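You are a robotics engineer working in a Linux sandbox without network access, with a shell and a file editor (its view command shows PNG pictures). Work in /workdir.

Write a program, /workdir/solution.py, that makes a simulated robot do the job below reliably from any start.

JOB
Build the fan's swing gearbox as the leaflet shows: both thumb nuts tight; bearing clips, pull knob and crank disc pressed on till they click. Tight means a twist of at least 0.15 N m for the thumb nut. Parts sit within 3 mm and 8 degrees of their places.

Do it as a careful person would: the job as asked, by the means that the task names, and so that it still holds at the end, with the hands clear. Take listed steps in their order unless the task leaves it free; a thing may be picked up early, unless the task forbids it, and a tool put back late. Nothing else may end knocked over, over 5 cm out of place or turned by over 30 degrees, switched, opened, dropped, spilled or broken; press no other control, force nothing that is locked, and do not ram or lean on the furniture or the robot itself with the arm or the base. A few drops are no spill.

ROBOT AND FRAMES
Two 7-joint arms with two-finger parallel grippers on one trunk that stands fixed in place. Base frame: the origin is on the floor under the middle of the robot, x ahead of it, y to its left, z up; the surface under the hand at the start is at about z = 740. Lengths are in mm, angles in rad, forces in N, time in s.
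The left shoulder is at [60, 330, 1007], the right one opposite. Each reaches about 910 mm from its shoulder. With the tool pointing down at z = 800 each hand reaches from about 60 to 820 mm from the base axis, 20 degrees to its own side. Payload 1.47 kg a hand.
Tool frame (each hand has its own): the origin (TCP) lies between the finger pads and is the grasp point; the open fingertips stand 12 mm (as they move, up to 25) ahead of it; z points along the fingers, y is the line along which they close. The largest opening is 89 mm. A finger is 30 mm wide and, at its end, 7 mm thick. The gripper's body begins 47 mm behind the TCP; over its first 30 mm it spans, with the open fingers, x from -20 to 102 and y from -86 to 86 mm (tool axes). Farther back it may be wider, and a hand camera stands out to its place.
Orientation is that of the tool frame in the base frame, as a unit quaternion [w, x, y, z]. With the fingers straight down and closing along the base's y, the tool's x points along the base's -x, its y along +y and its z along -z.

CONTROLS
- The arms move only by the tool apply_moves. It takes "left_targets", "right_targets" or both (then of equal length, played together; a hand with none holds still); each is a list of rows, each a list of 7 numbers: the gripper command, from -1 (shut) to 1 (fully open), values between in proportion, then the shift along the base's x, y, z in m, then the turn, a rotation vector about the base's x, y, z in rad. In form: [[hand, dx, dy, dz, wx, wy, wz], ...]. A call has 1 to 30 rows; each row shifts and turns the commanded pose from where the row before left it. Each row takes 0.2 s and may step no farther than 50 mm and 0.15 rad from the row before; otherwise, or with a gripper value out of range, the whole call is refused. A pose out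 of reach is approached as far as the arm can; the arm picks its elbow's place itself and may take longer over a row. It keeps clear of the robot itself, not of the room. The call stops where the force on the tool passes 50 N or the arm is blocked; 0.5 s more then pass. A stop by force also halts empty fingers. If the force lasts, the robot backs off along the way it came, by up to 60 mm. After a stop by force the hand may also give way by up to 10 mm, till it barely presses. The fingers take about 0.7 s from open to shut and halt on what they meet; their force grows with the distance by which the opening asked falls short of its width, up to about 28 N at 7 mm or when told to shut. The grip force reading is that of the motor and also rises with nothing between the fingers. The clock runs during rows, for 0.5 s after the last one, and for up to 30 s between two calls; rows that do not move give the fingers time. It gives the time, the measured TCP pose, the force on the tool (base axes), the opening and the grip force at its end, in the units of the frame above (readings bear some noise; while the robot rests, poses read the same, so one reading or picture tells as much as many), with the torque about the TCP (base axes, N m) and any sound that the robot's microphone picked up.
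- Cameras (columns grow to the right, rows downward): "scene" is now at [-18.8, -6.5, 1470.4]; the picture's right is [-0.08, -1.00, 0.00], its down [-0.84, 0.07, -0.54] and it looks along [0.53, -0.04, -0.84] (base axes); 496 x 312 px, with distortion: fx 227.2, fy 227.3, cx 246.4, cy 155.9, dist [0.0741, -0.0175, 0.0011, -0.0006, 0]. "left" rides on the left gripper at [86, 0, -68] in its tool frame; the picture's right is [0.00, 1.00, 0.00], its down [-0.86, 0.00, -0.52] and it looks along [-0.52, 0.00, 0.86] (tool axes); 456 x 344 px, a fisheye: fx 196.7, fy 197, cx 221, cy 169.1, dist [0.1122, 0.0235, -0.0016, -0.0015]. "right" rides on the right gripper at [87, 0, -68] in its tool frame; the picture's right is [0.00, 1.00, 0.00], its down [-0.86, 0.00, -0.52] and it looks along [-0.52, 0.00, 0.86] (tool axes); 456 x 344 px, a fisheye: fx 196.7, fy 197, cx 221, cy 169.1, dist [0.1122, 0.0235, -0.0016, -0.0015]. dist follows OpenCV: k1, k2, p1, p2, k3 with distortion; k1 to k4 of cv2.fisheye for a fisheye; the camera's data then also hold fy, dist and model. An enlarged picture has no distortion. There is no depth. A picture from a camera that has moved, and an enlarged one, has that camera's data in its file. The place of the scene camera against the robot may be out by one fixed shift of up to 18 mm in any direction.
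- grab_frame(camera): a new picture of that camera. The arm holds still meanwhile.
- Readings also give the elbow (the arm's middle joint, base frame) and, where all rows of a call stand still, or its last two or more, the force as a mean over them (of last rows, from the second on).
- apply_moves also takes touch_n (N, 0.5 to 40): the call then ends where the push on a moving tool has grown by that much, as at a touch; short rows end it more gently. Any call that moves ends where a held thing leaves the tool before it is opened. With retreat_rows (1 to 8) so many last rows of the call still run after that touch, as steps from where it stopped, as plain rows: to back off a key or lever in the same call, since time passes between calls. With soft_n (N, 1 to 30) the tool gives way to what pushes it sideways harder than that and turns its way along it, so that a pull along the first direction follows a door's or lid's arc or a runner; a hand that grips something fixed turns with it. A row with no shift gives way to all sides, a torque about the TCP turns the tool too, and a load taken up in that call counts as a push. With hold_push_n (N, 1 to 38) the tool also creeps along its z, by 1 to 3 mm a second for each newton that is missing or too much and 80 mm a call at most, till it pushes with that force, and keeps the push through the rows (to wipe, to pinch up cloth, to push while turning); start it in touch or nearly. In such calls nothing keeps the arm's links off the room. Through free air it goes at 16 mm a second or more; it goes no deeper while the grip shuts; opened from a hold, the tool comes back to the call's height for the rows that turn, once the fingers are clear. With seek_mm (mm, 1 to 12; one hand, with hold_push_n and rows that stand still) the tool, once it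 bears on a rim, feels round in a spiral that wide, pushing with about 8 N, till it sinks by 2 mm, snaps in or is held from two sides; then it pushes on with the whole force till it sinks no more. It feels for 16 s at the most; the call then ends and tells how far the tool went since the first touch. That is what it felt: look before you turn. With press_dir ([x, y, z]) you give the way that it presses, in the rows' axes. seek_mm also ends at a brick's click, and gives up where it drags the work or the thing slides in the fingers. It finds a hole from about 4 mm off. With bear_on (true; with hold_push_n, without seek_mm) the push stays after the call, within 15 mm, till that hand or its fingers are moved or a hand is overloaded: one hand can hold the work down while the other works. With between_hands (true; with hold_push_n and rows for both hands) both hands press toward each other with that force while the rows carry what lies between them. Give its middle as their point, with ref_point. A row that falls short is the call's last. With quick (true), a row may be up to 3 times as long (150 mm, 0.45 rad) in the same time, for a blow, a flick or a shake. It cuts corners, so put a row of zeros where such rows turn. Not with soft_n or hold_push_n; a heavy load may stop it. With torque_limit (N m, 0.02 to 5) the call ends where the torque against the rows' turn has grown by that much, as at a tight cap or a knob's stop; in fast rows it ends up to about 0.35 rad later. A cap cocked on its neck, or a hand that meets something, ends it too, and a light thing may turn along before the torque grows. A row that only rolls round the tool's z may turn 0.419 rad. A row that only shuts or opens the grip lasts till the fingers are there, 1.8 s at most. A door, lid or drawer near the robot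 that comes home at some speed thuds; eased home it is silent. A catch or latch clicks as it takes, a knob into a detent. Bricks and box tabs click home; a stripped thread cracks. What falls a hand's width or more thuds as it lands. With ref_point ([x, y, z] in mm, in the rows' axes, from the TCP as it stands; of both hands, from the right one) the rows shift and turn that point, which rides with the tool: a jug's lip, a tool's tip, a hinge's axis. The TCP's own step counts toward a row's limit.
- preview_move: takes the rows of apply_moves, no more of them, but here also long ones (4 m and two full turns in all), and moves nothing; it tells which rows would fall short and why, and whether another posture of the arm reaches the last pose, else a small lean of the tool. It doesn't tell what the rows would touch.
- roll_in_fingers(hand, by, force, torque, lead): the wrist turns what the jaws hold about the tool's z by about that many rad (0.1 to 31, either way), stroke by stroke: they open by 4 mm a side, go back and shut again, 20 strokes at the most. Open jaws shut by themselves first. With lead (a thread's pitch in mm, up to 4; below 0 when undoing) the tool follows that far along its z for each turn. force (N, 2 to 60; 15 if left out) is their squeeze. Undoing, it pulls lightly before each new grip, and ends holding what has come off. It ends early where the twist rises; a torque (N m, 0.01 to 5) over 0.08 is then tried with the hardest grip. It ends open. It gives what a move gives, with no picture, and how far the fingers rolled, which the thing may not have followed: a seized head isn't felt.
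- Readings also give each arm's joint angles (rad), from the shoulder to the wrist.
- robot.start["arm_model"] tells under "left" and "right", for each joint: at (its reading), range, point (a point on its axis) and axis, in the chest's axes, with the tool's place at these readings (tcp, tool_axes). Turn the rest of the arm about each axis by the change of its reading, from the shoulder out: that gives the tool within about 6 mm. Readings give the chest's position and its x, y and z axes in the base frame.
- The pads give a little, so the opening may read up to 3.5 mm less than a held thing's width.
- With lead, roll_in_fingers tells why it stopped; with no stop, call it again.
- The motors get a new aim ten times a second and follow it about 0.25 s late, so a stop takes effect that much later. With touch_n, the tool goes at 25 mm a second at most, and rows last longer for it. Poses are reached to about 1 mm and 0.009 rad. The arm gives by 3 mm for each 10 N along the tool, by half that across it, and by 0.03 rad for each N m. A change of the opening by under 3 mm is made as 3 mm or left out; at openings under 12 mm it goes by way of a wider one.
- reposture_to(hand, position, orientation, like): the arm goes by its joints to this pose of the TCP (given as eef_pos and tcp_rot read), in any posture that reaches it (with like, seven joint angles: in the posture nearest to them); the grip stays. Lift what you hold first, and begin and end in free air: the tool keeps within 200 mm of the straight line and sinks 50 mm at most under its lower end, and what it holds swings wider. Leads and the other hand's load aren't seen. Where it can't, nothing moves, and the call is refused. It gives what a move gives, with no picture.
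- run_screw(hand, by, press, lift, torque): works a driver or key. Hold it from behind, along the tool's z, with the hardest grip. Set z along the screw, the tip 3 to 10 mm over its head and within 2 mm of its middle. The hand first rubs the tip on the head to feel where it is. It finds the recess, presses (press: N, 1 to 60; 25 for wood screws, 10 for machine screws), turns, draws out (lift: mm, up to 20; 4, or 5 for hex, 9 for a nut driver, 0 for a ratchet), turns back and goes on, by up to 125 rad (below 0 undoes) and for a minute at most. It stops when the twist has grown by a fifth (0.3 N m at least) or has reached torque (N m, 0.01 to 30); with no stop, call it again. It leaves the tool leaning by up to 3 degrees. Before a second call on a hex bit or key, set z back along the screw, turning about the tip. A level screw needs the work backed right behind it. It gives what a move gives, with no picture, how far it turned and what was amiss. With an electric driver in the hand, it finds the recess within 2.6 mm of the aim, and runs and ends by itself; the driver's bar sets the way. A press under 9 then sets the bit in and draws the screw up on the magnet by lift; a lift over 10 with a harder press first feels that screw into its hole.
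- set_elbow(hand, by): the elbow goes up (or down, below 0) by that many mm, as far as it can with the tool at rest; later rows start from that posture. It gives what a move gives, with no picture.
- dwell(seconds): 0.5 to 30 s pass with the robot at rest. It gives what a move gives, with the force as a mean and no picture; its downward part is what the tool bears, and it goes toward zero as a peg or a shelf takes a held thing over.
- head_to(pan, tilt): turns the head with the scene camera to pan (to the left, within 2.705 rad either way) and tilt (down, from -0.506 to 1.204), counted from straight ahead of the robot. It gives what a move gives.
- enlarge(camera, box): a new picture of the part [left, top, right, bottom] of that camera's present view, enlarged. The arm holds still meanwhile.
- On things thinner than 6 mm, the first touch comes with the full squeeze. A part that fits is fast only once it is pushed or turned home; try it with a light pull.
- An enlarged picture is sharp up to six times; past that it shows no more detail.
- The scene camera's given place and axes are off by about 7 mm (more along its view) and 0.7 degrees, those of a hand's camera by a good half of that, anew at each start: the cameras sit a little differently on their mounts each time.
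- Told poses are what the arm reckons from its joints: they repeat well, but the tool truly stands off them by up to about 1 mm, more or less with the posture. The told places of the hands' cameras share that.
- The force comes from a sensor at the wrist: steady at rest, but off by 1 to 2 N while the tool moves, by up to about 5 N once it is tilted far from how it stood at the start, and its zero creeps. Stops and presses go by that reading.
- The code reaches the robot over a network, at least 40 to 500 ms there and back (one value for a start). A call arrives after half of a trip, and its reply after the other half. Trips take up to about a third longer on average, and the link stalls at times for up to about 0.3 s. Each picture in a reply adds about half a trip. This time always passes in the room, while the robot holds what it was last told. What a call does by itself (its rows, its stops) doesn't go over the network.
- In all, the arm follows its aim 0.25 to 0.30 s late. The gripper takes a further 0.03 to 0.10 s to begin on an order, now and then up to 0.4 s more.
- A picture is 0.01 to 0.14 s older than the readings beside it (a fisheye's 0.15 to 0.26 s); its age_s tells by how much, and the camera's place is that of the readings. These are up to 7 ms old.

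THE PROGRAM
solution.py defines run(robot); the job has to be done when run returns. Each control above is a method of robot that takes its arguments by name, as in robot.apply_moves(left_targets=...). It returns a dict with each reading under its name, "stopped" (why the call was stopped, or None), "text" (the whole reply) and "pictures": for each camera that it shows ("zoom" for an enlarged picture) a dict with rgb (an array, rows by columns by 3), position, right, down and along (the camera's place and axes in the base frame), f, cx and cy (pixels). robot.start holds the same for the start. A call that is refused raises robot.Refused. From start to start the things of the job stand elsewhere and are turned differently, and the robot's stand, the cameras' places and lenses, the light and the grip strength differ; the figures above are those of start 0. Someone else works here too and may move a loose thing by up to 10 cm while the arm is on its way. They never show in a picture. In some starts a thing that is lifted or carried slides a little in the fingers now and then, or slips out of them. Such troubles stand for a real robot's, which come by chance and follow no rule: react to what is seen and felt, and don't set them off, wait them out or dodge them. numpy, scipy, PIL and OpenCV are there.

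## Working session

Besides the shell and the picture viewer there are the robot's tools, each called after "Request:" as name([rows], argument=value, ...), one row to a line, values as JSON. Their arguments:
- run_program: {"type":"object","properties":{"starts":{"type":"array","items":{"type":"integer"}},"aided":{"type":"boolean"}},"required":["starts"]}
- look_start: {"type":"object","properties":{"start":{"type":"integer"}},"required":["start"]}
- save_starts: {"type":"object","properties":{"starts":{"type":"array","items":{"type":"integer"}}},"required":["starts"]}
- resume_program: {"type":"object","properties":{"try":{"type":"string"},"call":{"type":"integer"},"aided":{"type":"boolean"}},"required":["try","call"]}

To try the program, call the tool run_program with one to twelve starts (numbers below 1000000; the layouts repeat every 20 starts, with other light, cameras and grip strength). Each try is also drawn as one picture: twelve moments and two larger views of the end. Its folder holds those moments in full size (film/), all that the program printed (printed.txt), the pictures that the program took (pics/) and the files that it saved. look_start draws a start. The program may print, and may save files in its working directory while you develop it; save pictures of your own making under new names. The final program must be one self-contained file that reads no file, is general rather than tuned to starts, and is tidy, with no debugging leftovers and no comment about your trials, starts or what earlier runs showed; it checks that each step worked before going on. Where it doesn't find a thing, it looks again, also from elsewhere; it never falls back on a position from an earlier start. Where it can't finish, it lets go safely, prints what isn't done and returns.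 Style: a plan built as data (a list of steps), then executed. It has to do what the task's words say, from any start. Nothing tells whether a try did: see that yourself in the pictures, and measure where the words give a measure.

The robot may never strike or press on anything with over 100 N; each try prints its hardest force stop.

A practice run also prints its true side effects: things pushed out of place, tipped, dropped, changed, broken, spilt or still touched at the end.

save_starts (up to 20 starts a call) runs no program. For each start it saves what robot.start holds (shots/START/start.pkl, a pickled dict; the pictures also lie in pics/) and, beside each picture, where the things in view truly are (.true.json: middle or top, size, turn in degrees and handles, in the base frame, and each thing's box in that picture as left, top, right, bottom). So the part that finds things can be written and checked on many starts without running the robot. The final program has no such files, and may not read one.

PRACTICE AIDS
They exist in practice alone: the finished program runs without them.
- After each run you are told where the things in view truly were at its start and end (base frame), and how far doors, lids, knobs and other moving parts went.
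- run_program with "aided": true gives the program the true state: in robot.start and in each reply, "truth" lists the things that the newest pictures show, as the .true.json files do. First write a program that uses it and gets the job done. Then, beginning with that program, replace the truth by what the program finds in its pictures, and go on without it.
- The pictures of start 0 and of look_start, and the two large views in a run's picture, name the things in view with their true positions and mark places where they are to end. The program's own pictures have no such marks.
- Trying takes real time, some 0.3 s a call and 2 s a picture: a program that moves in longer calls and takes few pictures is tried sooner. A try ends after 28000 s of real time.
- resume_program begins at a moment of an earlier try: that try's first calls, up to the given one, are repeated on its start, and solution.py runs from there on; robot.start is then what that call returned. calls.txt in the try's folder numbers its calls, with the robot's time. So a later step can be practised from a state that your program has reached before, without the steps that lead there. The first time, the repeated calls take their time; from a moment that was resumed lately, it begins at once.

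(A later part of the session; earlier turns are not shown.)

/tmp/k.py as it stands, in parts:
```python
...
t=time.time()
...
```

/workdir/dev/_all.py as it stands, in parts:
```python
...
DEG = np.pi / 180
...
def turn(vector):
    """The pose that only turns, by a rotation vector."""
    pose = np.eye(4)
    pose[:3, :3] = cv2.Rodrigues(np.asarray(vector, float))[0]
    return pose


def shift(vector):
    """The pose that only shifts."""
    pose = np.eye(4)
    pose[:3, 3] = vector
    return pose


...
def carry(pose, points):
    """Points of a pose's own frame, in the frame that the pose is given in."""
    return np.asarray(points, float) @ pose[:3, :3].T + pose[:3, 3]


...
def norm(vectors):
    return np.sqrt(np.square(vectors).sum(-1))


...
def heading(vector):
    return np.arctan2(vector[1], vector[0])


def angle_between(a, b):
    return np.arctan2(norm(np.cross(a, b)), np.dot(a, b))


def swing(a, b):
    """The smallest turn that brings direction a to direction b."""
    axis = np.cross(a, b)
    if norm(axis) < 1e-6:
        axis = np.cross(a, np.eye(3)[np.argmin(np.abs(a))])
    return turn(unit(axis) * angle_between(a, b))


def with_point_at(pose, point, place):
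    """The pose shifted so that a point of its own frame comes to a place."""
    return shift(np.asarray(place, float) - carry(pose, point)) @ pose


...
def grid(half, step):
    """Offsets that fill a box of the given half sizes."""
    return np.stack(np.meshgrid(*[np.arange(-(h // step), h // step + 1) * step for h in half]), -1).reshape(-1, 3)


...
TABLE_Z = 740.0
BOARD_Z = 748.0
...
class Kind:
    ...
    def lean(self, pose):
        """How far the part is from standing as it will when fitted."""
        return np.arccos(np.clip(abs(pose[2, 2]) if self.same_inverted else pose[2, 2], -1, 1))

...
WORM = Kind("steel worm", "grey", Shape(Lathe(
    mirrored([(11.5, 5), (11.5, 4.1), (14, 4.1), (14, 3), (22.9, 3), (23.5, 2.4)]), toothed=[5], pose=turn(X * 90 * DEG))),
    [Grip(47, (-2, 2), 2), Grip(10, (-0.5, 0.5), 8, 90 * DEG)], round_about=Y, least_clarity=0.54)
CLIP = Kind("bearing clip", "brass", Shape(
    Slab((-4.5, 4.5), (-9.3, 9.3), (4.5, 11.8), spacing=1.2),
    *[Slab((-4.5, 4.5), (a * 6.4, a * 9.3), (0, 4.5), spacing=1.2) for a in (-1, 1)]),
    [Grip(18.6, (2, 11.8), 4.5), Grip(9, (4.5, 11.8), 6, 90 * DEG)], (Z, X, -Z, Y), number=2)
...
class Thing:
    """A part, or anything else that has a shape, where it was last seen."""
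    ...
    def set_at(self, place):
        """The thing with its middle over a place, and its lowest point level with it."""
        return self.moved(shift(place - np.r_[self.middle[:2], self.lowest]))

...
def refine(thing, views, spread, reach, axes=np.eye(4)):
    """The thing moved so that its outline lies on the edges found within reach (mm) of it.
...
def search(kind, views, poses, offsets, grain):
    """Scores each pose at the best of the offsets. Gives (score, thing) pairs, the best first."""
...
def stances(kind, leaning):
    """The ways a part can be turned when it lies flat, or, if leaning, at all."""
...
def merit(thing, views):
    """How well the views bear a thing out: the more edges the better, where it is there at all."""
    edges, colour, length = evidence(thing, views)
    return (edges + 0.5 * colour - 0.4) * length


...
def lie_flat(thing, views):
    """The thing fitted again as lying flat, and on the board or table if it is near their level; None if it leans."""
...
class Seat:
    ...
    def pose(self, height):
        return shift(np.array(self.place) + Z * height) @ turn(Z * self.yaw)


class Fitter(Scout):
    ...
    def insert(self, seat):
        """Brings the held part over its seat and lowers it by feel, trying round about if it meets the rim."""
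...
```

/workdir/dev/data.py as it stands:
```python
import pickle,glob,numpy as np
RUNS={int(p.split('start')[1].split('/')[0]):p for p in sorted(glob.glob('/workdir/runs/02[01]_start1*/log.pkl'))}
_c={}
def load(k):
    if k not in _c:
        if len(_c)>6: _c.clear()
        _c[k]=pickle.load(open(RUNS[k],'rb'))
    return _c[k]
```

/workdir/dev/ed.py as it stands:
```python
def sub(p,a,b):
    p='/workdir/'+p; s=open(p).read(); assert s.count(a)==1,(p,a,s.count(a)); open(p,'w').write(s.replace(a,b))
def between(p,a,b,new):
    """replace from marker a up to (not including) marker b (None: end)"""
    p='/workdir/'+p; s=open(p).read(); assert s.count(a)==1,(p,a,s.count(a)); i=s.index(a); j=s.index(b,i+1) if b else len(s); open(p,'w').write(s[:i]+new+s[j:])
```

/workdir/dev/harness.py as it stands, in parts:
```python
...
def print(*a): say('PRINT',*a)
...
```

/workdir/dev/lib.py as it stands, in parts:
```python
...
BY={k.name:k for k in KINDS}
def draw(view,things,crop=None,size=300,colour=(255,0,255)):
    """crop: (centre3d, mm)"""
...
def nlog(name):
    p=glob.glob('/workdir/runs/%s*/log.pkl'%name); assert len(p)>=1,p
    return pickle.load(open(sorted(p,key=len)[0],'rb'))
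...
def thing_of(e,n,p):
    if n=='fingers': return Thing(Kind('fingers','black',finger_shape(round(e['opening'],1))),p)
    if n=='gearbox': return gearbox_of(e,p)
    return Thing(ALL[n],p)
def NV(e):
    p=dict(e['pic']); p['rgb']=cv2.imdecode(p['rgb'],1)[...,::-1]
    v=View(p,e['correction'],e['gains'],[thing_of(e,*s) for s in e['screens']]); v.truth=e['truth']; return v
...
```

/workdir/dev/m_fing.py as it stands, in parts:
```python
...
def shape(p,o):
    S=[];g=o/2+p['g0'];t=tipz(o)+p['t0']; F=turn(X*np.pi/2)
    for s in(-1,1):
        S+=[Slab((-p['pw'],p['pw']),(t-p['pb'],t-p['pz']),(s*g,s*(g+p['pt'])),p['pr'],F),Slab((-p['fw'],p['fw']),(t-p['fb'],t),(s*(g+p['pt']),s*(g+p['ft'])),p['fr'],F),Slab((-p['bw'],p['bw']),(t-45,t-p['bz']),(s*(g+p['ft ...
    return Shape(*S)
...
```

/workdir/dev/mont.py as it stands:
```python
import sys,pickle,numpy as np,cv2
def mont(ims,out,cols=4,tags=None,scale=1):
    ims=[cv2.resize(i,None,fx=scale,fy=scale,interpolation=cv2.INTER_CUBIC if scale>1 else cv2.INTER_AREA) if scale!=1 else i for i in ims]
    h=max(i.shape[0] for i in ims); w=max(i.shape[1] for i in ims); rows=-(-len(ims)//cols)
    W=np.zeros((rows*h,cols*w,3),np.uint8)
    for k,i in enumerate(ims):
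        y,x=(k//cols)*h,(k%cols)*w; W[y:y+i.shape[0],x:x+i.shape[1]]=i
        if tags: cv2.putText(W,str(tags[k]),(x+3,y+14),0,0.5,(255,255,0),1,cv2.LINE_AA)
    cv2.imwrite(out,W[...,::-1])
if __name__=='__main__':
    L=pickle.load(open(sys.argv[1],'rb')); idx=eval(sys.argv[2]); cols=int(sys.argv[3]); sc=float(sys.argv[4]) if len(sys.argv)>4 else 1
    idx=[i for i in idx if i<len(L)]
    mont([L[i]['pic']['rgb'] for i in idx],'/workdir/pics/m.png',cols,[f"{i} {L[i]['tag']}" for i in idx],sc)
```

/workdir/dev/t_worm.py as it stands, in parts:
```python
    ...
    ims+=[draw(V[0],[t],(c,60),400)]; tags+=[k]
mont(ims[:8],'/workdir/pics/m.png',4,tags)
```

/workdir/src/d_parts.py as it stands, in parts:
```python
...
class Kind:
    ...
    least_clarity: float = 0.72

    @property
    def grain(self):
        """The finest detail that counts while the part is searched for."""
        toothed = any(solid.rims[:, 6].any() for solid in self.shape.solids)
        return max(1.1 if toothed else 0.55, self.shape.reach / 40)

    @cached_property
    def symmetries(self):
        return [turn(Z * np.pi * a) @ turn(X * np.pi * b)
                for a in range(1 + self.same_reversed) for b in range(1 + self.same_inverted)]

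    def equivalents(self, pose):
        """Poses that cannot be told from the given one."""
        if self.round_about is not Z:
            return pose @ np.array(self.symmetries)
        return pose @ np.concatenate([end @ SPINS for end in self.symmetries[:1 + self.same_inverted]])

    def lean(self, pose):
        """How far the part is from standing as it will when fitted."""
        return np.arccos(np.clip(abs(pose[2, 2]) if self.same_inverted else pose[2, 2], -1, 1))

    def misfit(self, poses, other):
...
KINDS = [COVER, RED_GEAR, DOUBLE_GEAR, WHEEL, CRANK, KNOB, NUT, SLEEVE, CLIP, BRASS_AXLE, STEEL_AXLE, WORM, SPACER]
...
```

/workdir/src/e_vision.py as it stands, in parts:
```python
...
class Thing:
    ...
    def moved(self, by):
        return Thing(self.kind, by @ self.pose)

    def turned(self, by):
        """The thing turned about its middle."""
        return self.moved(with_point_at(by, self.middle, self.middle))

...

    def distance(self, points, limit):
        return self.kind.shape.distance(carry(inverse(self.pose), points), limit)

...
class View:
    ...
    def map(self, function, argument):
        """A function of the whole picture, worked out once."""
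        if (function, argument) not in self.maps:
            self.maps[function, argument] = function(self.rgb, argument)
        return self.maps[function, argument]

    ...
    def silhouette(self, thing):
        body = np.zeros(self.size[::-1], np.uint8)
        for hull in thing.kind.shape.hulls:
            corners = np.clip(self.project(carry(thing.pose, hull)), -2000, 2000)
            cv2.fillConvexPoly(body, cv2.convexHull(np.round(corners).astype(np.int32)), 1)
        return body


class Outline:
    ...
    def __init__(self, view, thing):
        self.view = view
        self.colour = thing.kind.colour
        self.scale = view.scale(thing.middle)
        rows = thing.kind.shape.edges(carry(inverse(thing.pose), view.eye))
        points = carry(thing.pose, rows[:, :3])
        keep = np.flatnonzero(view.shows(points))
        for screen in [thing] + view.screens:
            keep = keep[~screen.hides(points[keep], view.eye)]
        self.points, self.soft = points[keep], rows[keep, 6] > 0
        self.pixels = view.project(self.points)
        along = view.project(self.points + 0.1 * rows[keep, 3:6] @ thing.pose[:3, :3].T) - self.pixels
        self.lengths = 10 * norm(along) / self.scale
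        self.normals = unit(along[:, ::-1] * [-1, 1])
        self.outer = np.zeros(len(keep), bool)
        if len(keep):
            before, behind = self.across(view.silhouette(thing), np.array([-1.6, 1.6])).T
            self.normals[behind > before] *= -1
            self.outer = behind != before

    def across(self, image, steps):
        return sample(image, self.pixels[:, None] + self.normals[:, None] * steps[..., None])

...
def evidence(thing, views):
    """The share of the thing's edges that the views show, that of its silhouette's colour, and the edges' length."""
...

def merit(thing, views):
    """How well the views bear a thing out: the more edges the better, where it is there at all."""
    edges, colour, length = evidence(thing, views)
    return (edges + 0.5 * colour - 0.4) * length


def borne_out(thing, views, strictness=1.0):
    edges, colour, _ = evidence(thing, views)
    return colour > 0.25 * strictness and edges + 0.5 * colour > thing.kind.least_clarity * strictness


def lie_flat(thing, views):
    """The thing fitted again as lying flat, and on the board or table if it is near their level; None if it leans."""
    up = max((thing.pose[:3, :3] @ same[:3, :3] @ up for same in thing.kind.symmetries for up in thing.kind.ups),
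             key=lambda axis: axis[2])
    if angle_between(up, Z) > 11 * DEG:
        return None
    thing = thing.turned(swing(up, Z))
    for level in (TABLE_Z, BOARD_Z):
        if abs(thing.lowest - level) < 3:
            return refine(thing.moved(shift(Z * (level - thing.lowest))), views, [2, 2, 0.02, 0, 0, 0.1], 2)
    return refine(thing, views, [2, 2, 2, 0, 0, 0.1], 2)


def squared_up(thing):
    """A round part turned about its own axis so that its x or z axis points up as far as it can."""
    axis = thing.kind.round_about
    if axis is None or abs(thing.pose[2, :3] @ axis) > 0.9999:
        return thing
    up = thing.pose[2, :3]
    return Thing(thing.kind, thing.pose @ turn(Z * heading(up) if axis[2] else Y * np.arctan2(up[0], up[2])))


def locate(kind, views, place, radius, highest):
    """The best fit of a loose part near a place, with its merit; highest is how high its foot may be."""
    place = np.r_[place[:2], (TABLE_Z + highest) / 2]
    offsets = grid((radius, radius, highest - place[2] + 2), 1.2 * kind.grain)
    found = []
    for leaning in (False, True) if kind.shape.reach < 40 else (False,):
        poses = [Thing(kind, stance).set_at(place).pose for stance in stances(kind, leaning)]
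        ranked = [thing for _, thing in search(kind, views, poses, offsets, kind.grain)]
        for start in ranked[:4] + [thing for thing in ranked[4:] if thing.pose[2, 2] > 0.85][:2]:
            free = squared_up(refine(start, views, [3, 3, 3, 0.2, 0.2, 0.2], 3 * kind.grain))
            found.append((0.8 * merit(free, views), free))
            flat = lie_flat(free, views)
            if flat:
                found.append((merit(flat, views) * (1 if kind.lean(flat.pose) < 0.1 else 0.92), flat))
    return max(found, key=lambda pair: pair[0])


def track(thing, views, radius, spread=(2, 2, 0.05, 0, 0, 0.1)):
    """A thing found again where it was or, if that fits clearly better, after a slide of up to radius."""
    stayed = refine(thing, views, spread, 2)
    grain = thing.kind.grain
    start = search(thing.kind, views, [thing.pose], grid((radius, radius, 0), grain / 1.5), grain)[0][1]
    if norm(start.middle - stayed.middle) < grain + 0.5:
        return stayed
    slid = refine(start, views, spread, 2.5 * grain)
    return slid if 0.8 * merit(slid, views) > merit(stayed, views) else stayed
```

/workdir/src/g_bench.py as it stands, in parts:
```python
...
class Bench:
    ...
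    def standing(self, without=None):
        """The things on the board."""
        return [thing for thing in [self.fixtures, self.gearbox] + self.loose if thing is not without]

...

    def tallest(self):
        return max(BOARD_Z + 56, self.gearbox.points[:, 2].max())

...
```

View /workdir/start0/pics/000_scene.png

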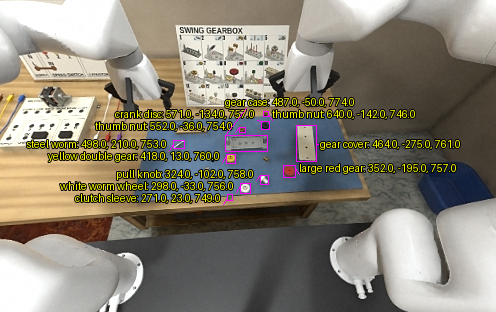

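```bash
cd /workdir && cat > /tmp/e.py <<'EOF'
exec(open('/workdir/dev/ed.py').read())
sub('src/e_vision.py',"before, behind = self.across(view.silhouette(thing), np.array([-1.6, 1.6])).T",
 "before, behind = self.across(view.silhouette(thing), np.outer(1.6 + 0.7 * self.scale * self.soft, [-1, 1])).T")
sub('src/d_parts.py',"""        return [turn(Z * np.pi * a) @ turn(X * np.pi * b)
""","""        return [turn(Z * np.pi * a) @ with_point_at(turn(X * np.pi * b), self.shape.middle, self.shape.middle)
""")
sub('src/c_shape.py','''    def distance(self, points, limit):
        """The signed distance of points from the shape''','''    @cached_property
    def core(self):
        """Points that fill the shape."""
        points = self.middle + grid(np.ptp(self.points, axis=0) / 2, self.reach ** 0.5 / 2.2)
        return points[self.distance(points, 0) < 0]

    def distance(self, points, limit):
        """The signed distance of points from the shape''')
sub('src/g_bench.py','''    def tallest(self):''','''    def has_room(self, thing):
        """Whether a part can be where it seems to be, with all else that is known."""
        core = carry(thing.pose, thing.kind.shape.core)
        return all((other.distance(core, 0) < 0).mean() < 0.25 for other in self.standing(thing))

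    def tallest(self):''')
EOF
python3 /tmp/e.py; cat > /tmp/t.py <<'EOF'
import sys; sys.path.insert(0,'/workdir/dev')
from lib import *
for k in KINDS: print(k.name,len(k.shape.core))
import collections
R=collections.defaultdict(list)
for run in ['024_start%d'%s for s in (100,103,106,110,111,114)]:
    L=nlog(run)
    for i,e in enumerate(L):
        if e['tag']=='glance' and e['fits'] and 'wheel' in e['fits'][0][0]:
            v=NV(e); t=thing_of(e,*e['fits'][0]); t2=track(t,[v],7); print(run,i,np.array(evidence(t,[v])),np.array(evidence(t2,[v])),t2.middle-t.middle)
EOF
python3 /tmp/t.py; grep -h "locate" runs/024*/out.txt | grep " OK " | awk '{for(i=1;i<=NF;i++) if($i=="lean") print $5,$6,$7,"lean",$(i+1)}' | sed 's/ at.* lean/ lean/' | sort | uniq -c
```

```text
gear cover 1061
large red gear 804
yellow double gear 1148
white worm wheel 876
crank disc 1044
pull knob 907
thumb nut 713
clutch sleeve 574
bearing clip 250
short brass axle 163
long steel axle 115
steel worm 201
gear spacer 528
024_start103 153 [  0.64   0.56 289.09] [  0.64   0.56 289.1 ] [-0.01 -0.01  0.01]
024_start103 154 [  0.69   0.69 254.51] [  0.69   0.7  254.51] [-0.02 -0.03  0.01]
024_start103 164 [  0.72   0.53 295.9 ] [  0.72   0.54 295.9 ] [0.01 0.   0.01]
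024_start106 136 [  0.75   0.56 289.08] [  0.75   0.56 289.08] [-0.   -0.    0.01]
024_start106 140 [  0.78   0.62 291.18] [  0.78   0.62 291.18] [ 0. -0.  0.]
024_start106 144 [  0.75   0.64 289.26] [  0.75   0.64 289.26] [-0.  0.  0.]
024_start110 143 [  0.75   0.55 270.59] [  0.75   0.55 270.58] [-0.    0.01  0.  ]
024_start110 147 [  0.74   0.63 270.54] [  0.74   0.63 270.53] [-0.01 -0.01  0.  ]
024_start110 151 [  0.72   0.56 270.65] [  0.72   0.57 270.65] [-0.01  0.    0.  ]
024_start111 147 [  0.76   0.61 291.72] [  0.76   0.61 291.72] [-0. -0.  0.]
024_start111 152 [  0.77   0.57 289.6 ] [  0.77   0.57 289.6 ] [ 0.01 -0.    0.  ]
024_start114 158 [  0.78   0.6  286.17] [  0.78   0.6  286.17] [ 0. -0.  0.]
024_start114 162 [  0.75   0.61 283.42] [  0.75   0.61 283.41] [-0.01 -0.01  0.  ]
024_start114 166 [  0.76   0.64 281.44] [  0.76   0.64 281.43] [0. 0. 0.]
     10 bearing clip lean 0
      1 bearing clip lean 173
      1 bearing clip lean 175
      1 bearing clip lean 180
      1 bearing clip lean 5
     10 bearing clip lean 90
      2 bearing clip lean 94
      1 bearing clip lean 95
      5 clutch sleeve lean 0
      1 clutch sleeve lean 48
      6 crank disc lean 0
      5 gear cover lean 0
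      1 gear cover lean 172
      5 gear spacer lean 0
      1 gear spacer lean 81
      1 gear spacer lean 82
      6 large red gear lean 0
     12 long steel axle lean 0
      2 long steel axle lean 90
      6 pull knob lean 90
      8 short brass axle lean 0
      1 short brass axle lean 38
      1 short brass axle lean 6
      6 steel worm lean 0
     12 thumb nut lean 0
     14 white worm wheel lean 0
      6 yellow double gear lean 0
```

```bash
cd /workdir && grep "locate" runs/024*/out.txt | grep " OK " | grep -v "lean 0 \|lean 90 " | sed 's/  */ /g; s/runs.024_//' | cut -c1-190
```

```text
start100/out.txt: 299 c134 v47 locate clutch sleeve at [271. 24. 747.6] lean 48 yaw -173.9 err [ 0. 1. -1.4] ev [ 0.74 0.89 224.46] merit 141 OK 0.8s
start100/out.txt: 322 c143 v51 locate bearing clip at [513.8 321.9 750.8] lean 95 yaw -53.3 err [ 0.8 -1.1 -1.2] ev [ 0.72 0.91 255.77] merit 158 OK 6.3s
start100/out.txt: 366 c170 v61 locate gear spacer at [ 408.6 -289.1 754.8] lean 81 yaw 80.4 err [ -9.4 -369.1 -1.2] ev [ 0.45 0.64 112.17] merit 33 OK 0.6s
start100/out.txt: 584 c291 v85 locate bearing clip at [454.6 104.6 753.2] lean 5 yaw -224.5 err [-0.4 -0.4 -0.8] ev [ 0.68 0.79 205.24] merit 112 OK 7.2s
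start100/out.txt: 861 c459 v124 locate short brass axle at [379.5 -46.5 760.6] lean 38 yaw -13.4 err [-5.5 -4.5 9.6] ev [ 0.45 0.56 175.01] merit 46 OK 0.7s
start103/out.txt: 845 c423 v125 locate short brass axle at [662.3 171.9 764.3] lean 6 yaw -71.3 err [ 0.3 -0.1 -0.7] ev [ 0.8 0.82 98.22] merit 64 OK 0.8s
start106/out.txt: 240 c117 v37 locate gear spacer at [628.8 -71.3 758.1] lean 82 yaw -212.6 err [ 132.8 -354.3 2.1] ev [ 0.74 0.35 186.75] merit 77 OK 2.7s
start110/out.txt: 376 c154 v53 locate bearing clip at [473.4 -75.8 750.4] lean 94 yaw -134.9 err [-0.6 -0.8 -1.6] ev [ 0.75 0.81 265.72] merit 159 OK 7.5s
start110/out.txt: 718 c317 v97 locate bearing clip at [555.9 46.5 770.7] lean 173 yaw 0.4 err [-0.1 -0.5 2.7] ev [ 0.48 0.81 179.87] merit 70 OK 16.0s
start114/out.txt: 183 c87 v31 locate gear cover at [ 581.5 -143.2 763.3] lean 172 yaw -191.6 err [-21.5 3.8 2.3] ev [ 0.5 0.83 2069.08] merit 855 OK 3.1s
start114/out.txt: 286 c123 v45 locate bearing clip at [313.7 229.9 745.9] lean 180 yaw 43.0 err [ 0.7 -1.1 -0.1] ev [ 0.65 0.92 313.62] merit 206 OK 4.9s
start114/out.txt: 544 c257 v84 locate bearing clip at [382.2 214.8 751.3] lean 94 yaw -253.1 err [ 0.2 0.8 -0.7] ev [ 0.7 0.92 258.25] merit 157 OK 4.6s
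start114/out.txt: 614 c288 v90 locate bearing clip at [501.7 158.2 757.1] lean 175 yaw 74.5 err [-0.3 1.2 3.1] ev [ 0.51 0.81 314.93] merit 130 OK 6.5s
```

```bash
cd /workdir && cat > dev/show.py <<'EOF'
"""show.py 'run:indices;run:indices' cols size [crop_mm] [nofit|both] -> pics/m.png"""
import sys; sys.path.insert(0,'/workdir/dev')
from lib import *
cols=int(sys.argv[2]); size=int(sys.argv[3]); crop=float(sys.argv[4]) if len(sys.argv)>4 else 0; mode=sys.argv[5] if len(sys.argv)>5 else ''
ims=[];lab=[]
for spec in sys.argv[1].split(';'):
    run,idx=spec.split(':',1); L=nlog(run.replace('s','_start') if 'start' not in run else run)
    idx=eval(idx); idx=[idx] if isinstance(idx,int) else idx
    for i in idx:
        if i>=len(L): continue
        e=L[i]; v=NV(e); fits=[thing_of(e,*f) for f in e['fits']]
        for f in {'':[fits[-3:]],'nofit':[[]],'both':[[],fits[-3:]]}[mode]:
            ims.append(draw(v,f,(e['P'],crop) if crop else None,size)); lab.append(f"{run[-3:]} {i} {e['tag']}")
mont(ims,'/workdir/pics/m.png',cols,lab)
EOF
python3 dev/show.py '024s100:60,61,123,124;024s106:36,37;024s114:30,31,89,90' 4 300
```

```text
(no output)
```

View /workdir/pics/m.png

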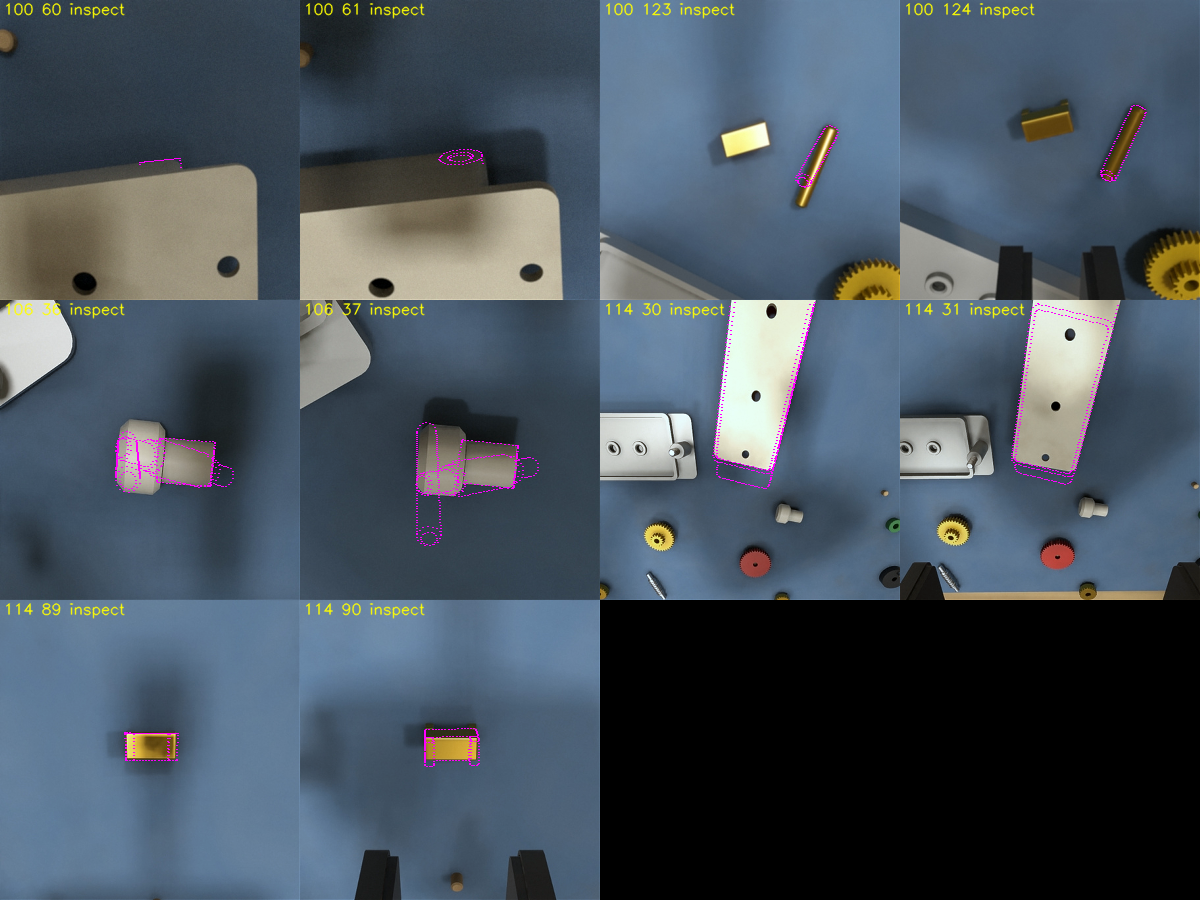

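```bash
cd /workdir && grep "v37 \|v39 \|v41 " runs/024_start106/out.txt | sed 's/  */ /g' | cut -c1-200; cat > /tmp/t.py <<'EOF'
import sys; sys.path.insert(0,'/workdir/dev')
from lib import *
for run in ['024_start%d'%s for s in (100,103,106,110,111,114)]:
    L=nlog(run); last=None; out=[]
    for i,e in enumerate(L):
        for t in e['truth']:
            if 'knob' in t['name'] and t['centre']!=last: last=t['centre']; out.append('%d:%d,%d'%(i,*last[:2]))
    print(run,' '.join(out))
L=nlog('024_start100')
for i in (122,123,124,125): print([t for t in L[i]['truth'] if 'brass' in t['name']],L[i]['P'])
L=nlog('024_start114')
for i in (30,): print([t for t in L[i]['truth'] if 'cover' in t['name']],L[i]['P'])
for i in (89,): print([t for t in L[i]['truth'] if 'clip' in t['name']],L[i]['P'])
EOF
python3 /tmp/t.py
```

```text
 240 c117 v37 locate white worm wheel at [616.3 -65.3 756.7] lean 73 yaw 40.2 err [ -25.7 -468.3 0.7] ev [ 0.31 0.51 385.68] merit 51 no 4.0s
 240 c117 v37 locate crank disc at [622. -59.6 763.9] lean 90 yaw -216.6 err [-44. -48.6 6.9] ev [ 0.25 0.26 284.01] merit -5 no 31.0s
 240 c117 v37 locate pull knob at [623.3 -67.3 758.4] lean 90 yaw -35.3 err [0.3 0.7 0.4] ev [ 0.86 0.8 328.71] merit 259 OK 2.9s
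 240 c117 v37 locate long steel axle at [614.9 -59.7 770.8] lean 4 yaw -262.7 err [ -47.1 -324.7 -4.2] ev [ 0.2 0.3 174.58] merit -7 no 2.1s
 240 c117 v37 locate steel worm at [627.2 -69.7 765.3] lean 41 yaw -140.4 err [151.2 -47.7 12.3] ev [ 0.25 0.3 362.58] merit 1 no 3.3s
 240 c117 v37 locate gear spacer at [628.8 -71.3 758.1] lean 82 yaw -212.6 err [ 132.8 -354.3 2.1] ev [ 0.74 0.35 186.75] merit 77 OK 2.7s
 268 c121 v39 locate white worm wheel at [641.4 403.5 756.5] lean 0 yaw 0.0 err [-0.6 0.5 0.5] ev [ 0.7 0.6 560.93] merit 337 OK 1.0s
 278 c127 v41 locate crank disc at [665.8 -10.4 756.9] lean 0 yaw -60.0 err [-0.2 0.6 -0.1] ev [ 0.78 0.79 472.27] merit 366 OK 13.6s
024_start100 0:324,-102 64:325,-103
024_start103 0:518,-42 64:520,-42
024_start106 0:623,-68 64:625,-66
024_start110 0:610,-80 66:612,-80
024_start111 0:293,-93 64:294,-91
024_start114 0:469,-183 68:471,-183
[{'name': 'short brass axle', 'centre': [393.0, -71.0, 775.0], 'size': [6.0, 6.0, 34.0], 'yaw': 147.0, 'tilt': 51, 'foot_top_z': [761.0, 789.0]}] [392.41 -72.07 774.63]
[{'name': 'short brass axle', 'centre': [385.0, -42.0, 751.0], 'size': [6.0, 6.0, 34.0], 'yaw': 101.0, 'tilt': 90, 'foot_top_z': [747.0, 755.0]}] [392.28 -71.89 770.75]
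[{'name': 'short brass axle', 'centre': [385.0, -42.0, 751.0], 'size': [6.0, 6.0, 34.0], 'yaw': 101.0, 'tilt': 90, 'foot_top_z': [747.0, 755.0]}] [392.28 -71.89 770.75]
[{'name': 'short brass axle', 'centre': [385.0, -42.0, 751.0], 'size': [6.0, 6.0, 34.0], 'yaw': 101.0, 'tilt': 90, 'foot_top_z': [747.0, 755.0]}] [399.85 -51.32 787.37]
[{'name': 'gear cover', 'centre': [603.0, -147.0, 761.0], 'size': [160.0, 59.0, 27.0], 'yaw': 168.0, 'tilt': 0, 'foot_top_z': [748.0, 775.0]}] [ 537.33 -136.74  771.17]
[{'name': 'bearing clip', 'centre': [502.0, 157.0, 754.0], 'size': [19.0, 9.0, 12.0], 'yaw': -15.0, 'tilt': 0, 'foot_top_z': [748.0, 760.0]}, {'name': 'bearing clip', 'centre': [381.0, 20.0, 752.0], 'size': [19.0, 9.0, 12.0], 'yaw': 135.0, 'tilt': 90, 'foot_top_z': [748.0, 757.0]}] [502.67 160.75 754.47]
```

```bash
cd /workdir && cat > /tmp/t.py <<'EOF'
import sys; sys.path.insert(0,'/workdir/dev')
from lib import *
L=nlog('024_start114'); views=[NV(L[i]) for i in (89,90)]; P=L[89]['P']; kind=CLIP
place=np.r_[P[:2],747]; offsets=grid((22,22,9),1.2*kind.grain)
t0=time.time()
poses=[Thing(kind,s).set_at(place).pose for s in stances(kind,False)]
r=search(kind,views,poses,offsets,kind.grain); print(len(poses),len(stances(kind,True)),time.time()-t0)
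for s,t in r[:12]:
    f=refine(t,views,[3,3,3,.2,.2,.2],3*kind.grain); fl=lie_flat(f,views); f0=lie_flat(t,views)
    print('%.2f'%s,t.middle,'%.0f %.0f'%(kind.lean(t.pose)/DEG,heading(t.pose[:3,1])/DEG),'%.0f'%(kind.lean(f.pose)/DEG),np.array(evidence(f,views)),fl and np.array(evidence(fl,views)),np.array(evidence(f0,views)),f0.lowest)
t=Thing(kind,turn(Z*75*DEG)).set_at(np.array([502,157,748.])); t=refine(t,views,[2,2,.02,0,0,.1],2); print(t.middle,evidence(t,views),merit(t,views))
mont([draw(v,f,(P,40),400) for v in views for f in ([],[t])],'/workdir/pics/m.png',4)
EOF
python3 /tmp/t.py
```

```text
60 348 1.409170150756836
17.95 [502.01 157.45 754.88] 0 162 4 [  0.69   0.96 202.84] [  0.56   0.9  208.16] [  0.57   0.89 208.15] 747.9957688902067
12.54 [502.01 158.11 756.86] 180 162 175 [  0.51   0.81 314.87] [  0.39   0.71 282.32] [  0.34   0.66 284.26] 747.9962533208849
12.49 [502.67 160.09 754.8 ] 90 162 89 [  0.54   0.59 248.87] [  0.44   0.37 243.3 ] [  0.45   0.38 243.44] 748.0028112507371
10.67 [501.35 155.47 755.46] 90 -18 91 [  0.47   0.66 265.21] [  0.4    0.43 262.93] [  0.41   0.42 262.91] 748.0028711146568
9.50 [501.35 156.79 754.88] 0 180 4 [  0.7    0.96 205.51] [  0.56   0.9  208.16] [  0.56   0.9  208.16] 747.9957501546367
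8.80 [507.29 158.11 756.3 ] 90 -108 88 [  0.47   0.46 270.64] [  0.31   0.35 247.64] [  0.31   0.33 244.28] 747.996359215556
8.65 [507.29 158.77 749.04] 90 72 91 [  0.5    0.43 226.53] [  0.34   0.22 213.03] [  0.34   0.22 212.89] 740.0017765089046
8.07 [507.95 162.07 750.92] 0 -108 4 [  0.45   0.4  259.12] [  0.27   0.2  249.38] [  0.29   0.21 231.2 ] 747.9968261778375
7.81 [501.35 158.77 756.86] 180 180 176 [  0.42   0.79 279.24] [  0.39   0.71 282.32] [  0.31   0.57 294.43] 748.0015012026648
7.76 [508.61 162.73 744.32] 180 -108 179 [  0.26   0.18 319.31] [  0.26   0.2  298.31] [  0.26   0.2  302.34] 739.9975463629318
7.74 [501.35 156.79 753.48] 90 -0 91 [  0.47   0.66 264.34] [  0.41   0.42 262.9 ] [  0.4    0.44 262.93] 748.003299739474
7.60 [502.67 160.09 748.94] 0 144 4 [  0.71   0.96 203.41] [  0.56   0.9  208.16] [  0.68   0.79 208.18] 745.5662663958607
[501.79 157.73 753.9 ] (np.float64(0.5572321448160996), np.float64(0.893234792936422), np.float64(206.09939155811293)) 124.45302305134203
```

View /workdir/pics/m.png

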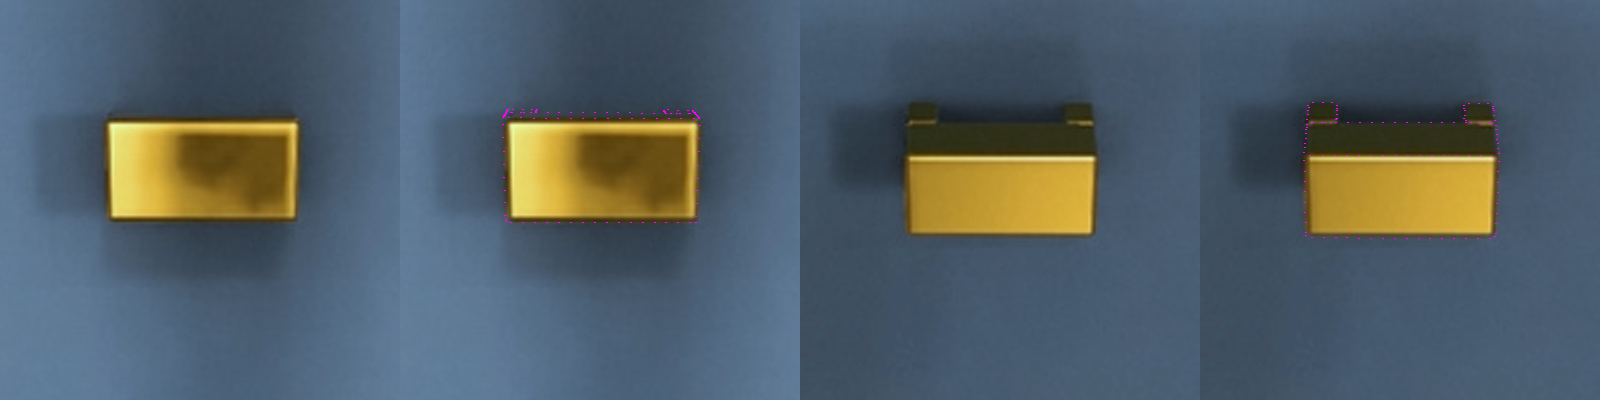

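```bash
cd /workdir && cat > /tmp/e.py <<'EOF'
exec(open('/workdir/dev/ed.py').read())
between('src/e_vision.py','def merit(thing, views):','def squared_up','''def merit(thing, views):
    """How well the views bear a thing out: the more edges the better, where it is there at all."""
    edges, colour, length = evidence(thing, views)
    return (edges + 0.5 * colour - 0.4) * length ** 0.5


def borne_out(thing, views, strictness=1.0):
    edges, colour, _ = evidence(thing, views)
    return colour > 0.25 * strictness and edges + 0.5 * colour > thing.kind.least_clarity * strictness


def settled(thing, views):
    """The ways to take a fit, each with its likelihood: as leaning, and as lying flat if it nearly does."""
    up = max((thing.pose[:3, :3] @ same[:3, :3] @ up for same in thing.kind.symmetries for up in thing.kind.ups),
             key=lambda axis: axis[2])
    if angle_between(up, Z) * thing.kind.shape.reach > 2:
        yield 0.85, thing
    if angle_between(up, Z) < 13 * DEG:
        thing, rise = thing.turned(swing(up, Z)), 2
        for level in (TABLE_Z, BOARD_Z):
            if abs(thing.lowest - level) < 3.5:
                thing, rise = thing.moved(shift(Z * (level - thing.lowest))), 0.02
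        yield (1 - 0.05 * (thing.kind.lean(thing.pose) > 0.1) - 0.04 * rise,
               refine(thing, views, [2, 2, rise, 0, 0, 0.1], 2))


''')
between('src/e_vision.py','def locate(','def track(','''def locate(kind, views, place, radius, highest, possible):
    """The best possible fit of a loose part near a place, with its merit; highest is how high its foot may be."""
    best = 0, None
    for leaning in (False, kind.shape.reach < 40):
        place = np.r_[place[:2], (TABLE_Z + highest) / 2]
        offsets = grid((radius, radius, highest - place[2] + 2), 1.2 * kind.grain)
        poses = [Thing(kind, stance).set_at(place).pose for stance in stances(kind, leaning)]
        ranked = [thing for _, thing in search(kind, views, poses, offsets, kind.grain)]
        ranked = list(itertools.islice(filter(possible, ranked), 40))
        for start in ranked[:4] + [thing for thing in ranked[4:] if thing.pose[2, 2] > 0.85][:2]:
            free = squared_up(refine(start, views, [3, 3, 3, 0.2, 0.2, 0.2], 3 * kind.grain))
            fits = [(odds * merit(fit, views), fit) for odds, fit in settled(free, views) if possible(fit)]
            best = max(fits + [best], key=lambda pair: pair[0])
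    return best


''')
sub('src/e_vision.py',"return slid if 0.8 * merit(slid, views)","return slid if 0.82 * merit(slid, views)")
EOF
python3 /tmp/e.py; cat > dev/t_loc.py <<'EOF'
"""regression of locate on logged inspect pairs: t_loc.py part/of runs-glob [kind substring]"""
import sys; sys.path.insert(0,'/workdir/dev')
from lib import *
import os
k,n=map(int,sys.argv[1].split('/'))
runs=sorted(os.path.basename(p) for p in glob.glob('/workdir/runs/'+sys.argv[2]))[k::n]
for run in runs:
    L=nlog(run); i=0
    while i<len(L)-1:
        e=L[i]
        if not(e['tag']=='inspect'==L[i+1]['tag'] and np.allclose(e['P'],L[i+1]['P'])): i+=1; continue
        views=[NV(L[i]),NV(L[i+1])]; i+=2; big=e['size']>200
        T=[(norm((t['centre']-e['P'])[:2]),t) for v in views for t in v.truth if t['name'] in BY and big==('cover' in t['name'])]
        if not T: continue
        d,t=min(T,key=lambda x:x[0])
        if d>(80 if big else 32) or (len(sys.argv)>3 and sys.argv[3] not in t['name']): continue
        kind=BY[t['name']]; t0=time.time()
        m,f=locate(kind,views,e['P'],80 if big else max(20,d+3),max(754,t['foot_top_z'][0]+3),lambda x:True)
        if f is None: print(run,i-1,kind.name,'NONE'); continue
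        er=f.middle-t['centre']; lean=kind.lean(f.pose)/DEG
        bad=norm(er)>1.8 or (abs(lean-t['tilt'])>5 and abs(180-lean-t['tilt'])>5*kind.same_inverted and kind is not WORM)
        print(run[2:3]+run[-4:],i-1,kind.name,'d %.0f'%d,er.round(1),'lean %.0f/%d'%(lean,t['tilt']),np.array(evidence(f,views)),'%.1f %.0fs'%(m,time.time()-t0),'BAD' if bad else '',flush=True)
EOF
(python3 dev/t_loc.py 0/2 '02[34]*' > /tmp/a.txt &  python3 dev/t_loc.py 1/2 '02[34]*' > /tmp/b.txt; wait); cat /tmp/a.txt /tmp/b.txt | wc -l; cat /tmp/a.txt /tmp/b.txt | grep "BAD\|NONE\|clip"
```

```text
376
3t103 31 gear cover d 56 [ 1.5 12.7  2.6] lean 2/0 [   0.73    0.87 1810.47] 27.5 6s BAD
3t103 33 large red gear d 11 [ 0.6  0.8 -0.3] lean 6/0 [  0.78   0.6  477.61] 12.7 1s BAD
3t103 49 bearing clip d 3 [ 0.1 -0.2  0.5] lean 90/90 [  0.72   0.87 264.83] 11.7 6s 
3t103 51 bearing clip d 4 [ 0.4 -0.3  0.5] lean 90/90 [  0.65   0.8  279.09] 10.3 7s 
023_start103 77 steel worm NONE
3t103 95 gear cover d 19 [-2.1 -6.5  4.4] lean 10/0 [   0.59    0.7  2178.88] 21.3 6s BAD
3t103 113 bearing clip d 2 [ 0.1 -0.   0.5] lean 90/90 [  0.72   0.85 265.44] 11.6 6s 
3t103 115 bearing clip d 3 [0.1 0.1 0.5] lean 90/90 [  0.69   0.74 278.73] 10.4 7s 
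3t103 133 crank disc d 28 [ 0.   0.  -8.1] lean 180/0 [  0.87   0.88 362.79] 16.5 19s BAD
3t103 150 gear cover d 68 [ -0.8 -17.1   3.7] lean 8/0 [   0.58    0.69 1715.7 ] 18.5 6s BAD
3t103 164 bearing clip d 2 [ 0.2 -0.3  0.5] lean 90/90 [  0.67   0.78 279.54] 10.5 7s 
3t103 170 bearing clip d 3 [ 0.2 -0.   0.5] lean 90/90 [  0.65   0.82 264.7 ] 10.2 6s 
3t103 207 gear cover d 42 [-0.7 -4.5  3.7] lean 3/0 [   0.63    0.79 1714.56] 22.1 6s BAD
3t103 225 bearing clip d 5 [ 0.3 -0.2  0.5] lean 90/90 [  0.69   0.86 266.39] 11.1 6s 
3t103 227 bearing clip d 3 [ 0.5 -0.1  0.5] lean 90/90 [  0.65   0.79 278.84] 10.3 7s 
3t110 51 bearing clip d 3 [-0.1  0.   0.5] lean 90/90 [  0.66   0.9  273.14] 11.1 7s 
3t110 53 bearing clip d 2 [-0.3  0.1  0.5] lean 90/90 [  0.73   0.83 268.83] 11.6 8s 
023_start110 75 steel worm NONE
3t110 111 bearing clip d 2 [ 0.1 -0.8  0.5] lean 90/90 [  0.64   0.71 254.19] 9.0 8s 
3t110 113 bearing clip d 2 [-0.2  0.   0.5] lean 90/90 [  0.69   0.94 274.98] 12.0 7s 
3t110 168 bearing clip d 2 [-0.2 -0.   0.5] lean 90/90 [  0.68   0.92 274.15] 11.6 7s 
3t110 170 bearing clip d 2 [-0.3  0.1  0.5] lean 90/90 [  0.73   0.82 269.04] 11.5 8s 
3t110 225 bearing clip d 2 [ 0.  -0.9  0.5] lean 90/90 [  0.67   0.66 274.05] 9.5 8s 
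3t110 227 bearing clip d 9 [ 0.4 -0.8  0.5] lean 90/90 [  0.61   0.73 273.03] 9.0 7s 
4t100 49 bearing clip d 3 [0.6 0.4 0.5] lean 90/90 [  0.66   0.54 281.86] 8.4 6s 
4t100 51 bearing clip d 1 [ 0.5 -0.2  0.5] lean 90/90 [  0.65   0.73 259.05] 9.3 6s 
4t100 85 bearing clip d 4 [ 0.  -0.7 -0.1] lean 0/0 [  0.56   0.72 206.05] 7.5 6s 
4t100 100 bearing clip d 1 [ 0.3 -1.1 -0.2] lean 0/0 [  0.68   0.87 122.41] 7.3 9s 
4t100 124 bearing clip d 3 [-0.7 -0.6 -0.1] lean 0/0 [  0.57   0.58 230.07] 7.1 6s 
4t106 49 bearing clip d 1 [-0.1  0.7  0.5] lean 90/90 [  0.68   0.7  268.93] 9.8 6s 
4t106 51 bearing clip d 2 [-0.2  0.5  0.5] lean 90/90 [  0.7    0.76 262.17] 10.6 6s 
4t106 80 bearing clip d 3 [ 0.1  0.2 -0.1] lean 0/0 [  0.53   0.77 261.05] 8.3 6s 
4t106 95 bearing clip d 9 [-0.1  0.5  0.1] lean 0/0 [  0.75   0.91 228.14] 11.2 9s 
4t111 49 bearing clip d 3 [ 0.2 -0.2  0.5] lean 90/90 [  0.69   0.85 278.26] 11.4 7s 
4t111 51 bearing clip d 2 [ 0.2 -0.2  0.5] lean 90/90 [  0.64   0.57 270.49] 8.1 7s 
3t106 49 bearing clip d 1 [-0.   0.4  0.5] lean 90/90 [  0.63   0.66 270.31] 8.8 7s 
3t106 51 bearing clip d 2 [-0.   0.8  0.5] lean 90/90 [  0.7    0.82 252.83] 10.7 6s 
3t106 59 steel worm d 9 [ 0.9 -1.4 -3.7] lean 10/0 [  0.3    0.47 379.59] 2.2 1s BAD
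3t106 78 steel worm d 1 [-6.7  1.3  0.6] lean 38/163 [  0.42   0.01 311.82] 0.4 1s BAD
3t106 114 bearing clip d 4 [-0.1  0.5  0.5] lean 90/90 [  0.65   0.67 269.16] 9.1 6s 
3t106 116 bearing clip d 9 [-0.3  0.5  0.5] lean 90/90 [  0.7    0.68 271.15] 10.1 6s 
3t106 171 bearing clip d 2 [-0.1  1.1  0.5] lean 90/90 [  0.7    0.79 252.53] 10.5 6s 
3t106 173 bearing clip d 2 [0.1 0.7 0.5] lean 90/90 [  0.64   0.82 291.4 ] 10.5 6s 
3t106 218 bearing clip d 3 [-0.2  0.7  0.5] lean 90/90 [  0.71   0.81 261.69] 10.9 6s 
3t106 220 bearing clip d 1 [-0.   0.6  0.5] lean 90/90 [  0.62   0.83 291.27] 10.3 6s 
3t111 49 bearing clip d 3 [ 0.2 -0.2  0.5] lean 90/90 [  0.73   0.85 278.52] 11.9 7s 
3t111 51 bearing clip d 2 [-0.1 -0.3  0.5] lean 90/90 [  0.63   0.56 270.54] 8.0 7s 
3t111 73 steel worm d 0 [10.3  4.7 -3.5] lean 44/0 [  0.4    0.08 258.61] 0.6 1s BAD
3t111 109 bearing clip d 1 [ 0.  -0.3  0.5] lean 90/90 [  0.63   0.81 258.58] 9.6 7s 
3t111 111 bearing clip d 1 [ 0.  -0.1  0.5] lean 90/90 [  0.64   0.6  279.43] 8.6 8s 
3t111 160 bearing clip d 2 [ 0.1 -0.5  0.5] lean 90/90 [  0.6    0.49 270.2 ] 7.0 7s 
3t111 162 bearing clip d 3 [ 0.2 -0.4  0.5] lean 90/90 [  0.75   0.87 277.27] 12.4 7s 
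3t111 189 gear cover d 53 [ 2.8 -8.4  0.4] lean 0/0 [   0.56    0.6  2105.26] 21.2 6s BAD
3t111 207 bearing clip d 1 [ 0.1 -0.3  0.5] lean 90/90 [  0.63   0.45 270.64] 7.1 7s 
3t111 209 bearing clip d 0 [ 0.  -0.2  0.5] lean 90/90 [  0.7    0.84 278.54] 11.5 7s 
4t103 49 bearing clip d 3 [0.1 0.1 0.5] lean 90/90 [  0.72   0.89 266.02] 11.9 6s 
4t103 51 bearing clip d 4 [ 0.3 -0.   0.5] lean 90/90 [  0.68   0.71 279.18] 10.1 7s 
4t103 80 bearing clip d 1 [ 0.5  0.4 -0.1] lean 0/0 [  0.64   0.76 212.01] 8.9 6s 
4t103 95 bearing clip d 0 [ 0.2 -0.3  0.9] lean 0/0 [  0.73   0.89 160.1 ] 9.0 9s 
4t103 104 bearing clip d 1 [ 0.6 -0.4 -0.1] lean 0/0 [  0.67   0.78 211.79] 9.7 6s 
4t103 121 short brass axle d 2 [0.3 1.7 0. ] lean 0/6 [  0.66   0.77 101.25] 6.4 1s BAD
4t103 125 short brass axle d 2 [-2.7 -2.2 -0.1] lean 16/6 [ 0.77  0.81 91.48] 6.3 1s BAD
4t110 51 bearing clip d 4 [ 0.6 -0.7  0.5] lean 90/90 [  0.64   0.65 274.1 ] 8.8 7s 
4t110 53 bearing clip d 6 [ 0.2 -0.6  0.5] lean 90/90 [  0.57   0.72 268.63] 8.3 8s 
4t110 82 bearing clip d 3 [-0.1  0.3 -0.1] lean 0/0 [  0.63   0.85 206.57] 9.3 6s 
4t110 97 bearing clip d 1 [-0.5 -0.3  0.3] lean 0/0 [  0.61   0.85 194.83] 8.2 9s 
4t110 102 bearing clip d 4 [-0.5  0.2 -0.1] lean 0/0 [  0.6    0.64 260.27] 8.3 6s 
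4t114 31 gear cover d 66 [-11.4   3.9   2.1] lean 4/0 [   0.67    0.85 1374.86] 21.9 6s BAD
4t114 45 bearing clip d 1 [ 0.7 -1.1 -0.1] lean 180/180 [  0.65   0.91 313.62] 12.0 6s 
4t114 53 bearing clip d 3 [-1.2  0.8  0.5] lean 90/90 [  0.65   0.55 277.94] 8.4 7s 
4t114 57 long steel axle d 0 [ 1.5 -2.2  0.8] lean 6/0 [  0.67   0.45 116.68] 4.5 1s BAD
4t114 84 bearing clip d 1 [0.  0.1 0.5] lean 90/90 [  0.64   0.82 257.83] 9.9 6s 
4t114 90 bearing clip d 4 [-0.2  0.8 -0.1] lean 0/0 [  0.56   0.9  208.16] 8.8 6s 
4t114 96 bearing clip d 1 [1.3 0.3 0.5] lean 90/90 [  0.75   0.86 261.19] 12.0 6s 
4t114 102 bearing clip d 1 [ 0.4  0.6 -0.1] lean 0/0 [  0.63   0.8  211.5 ] 9.2 6s 
4t114 117 bearing clip d 1 [0.6 0.9 0.8] lean 0/0 [  0.71   0.78 205.28] 9.2 9s 
```

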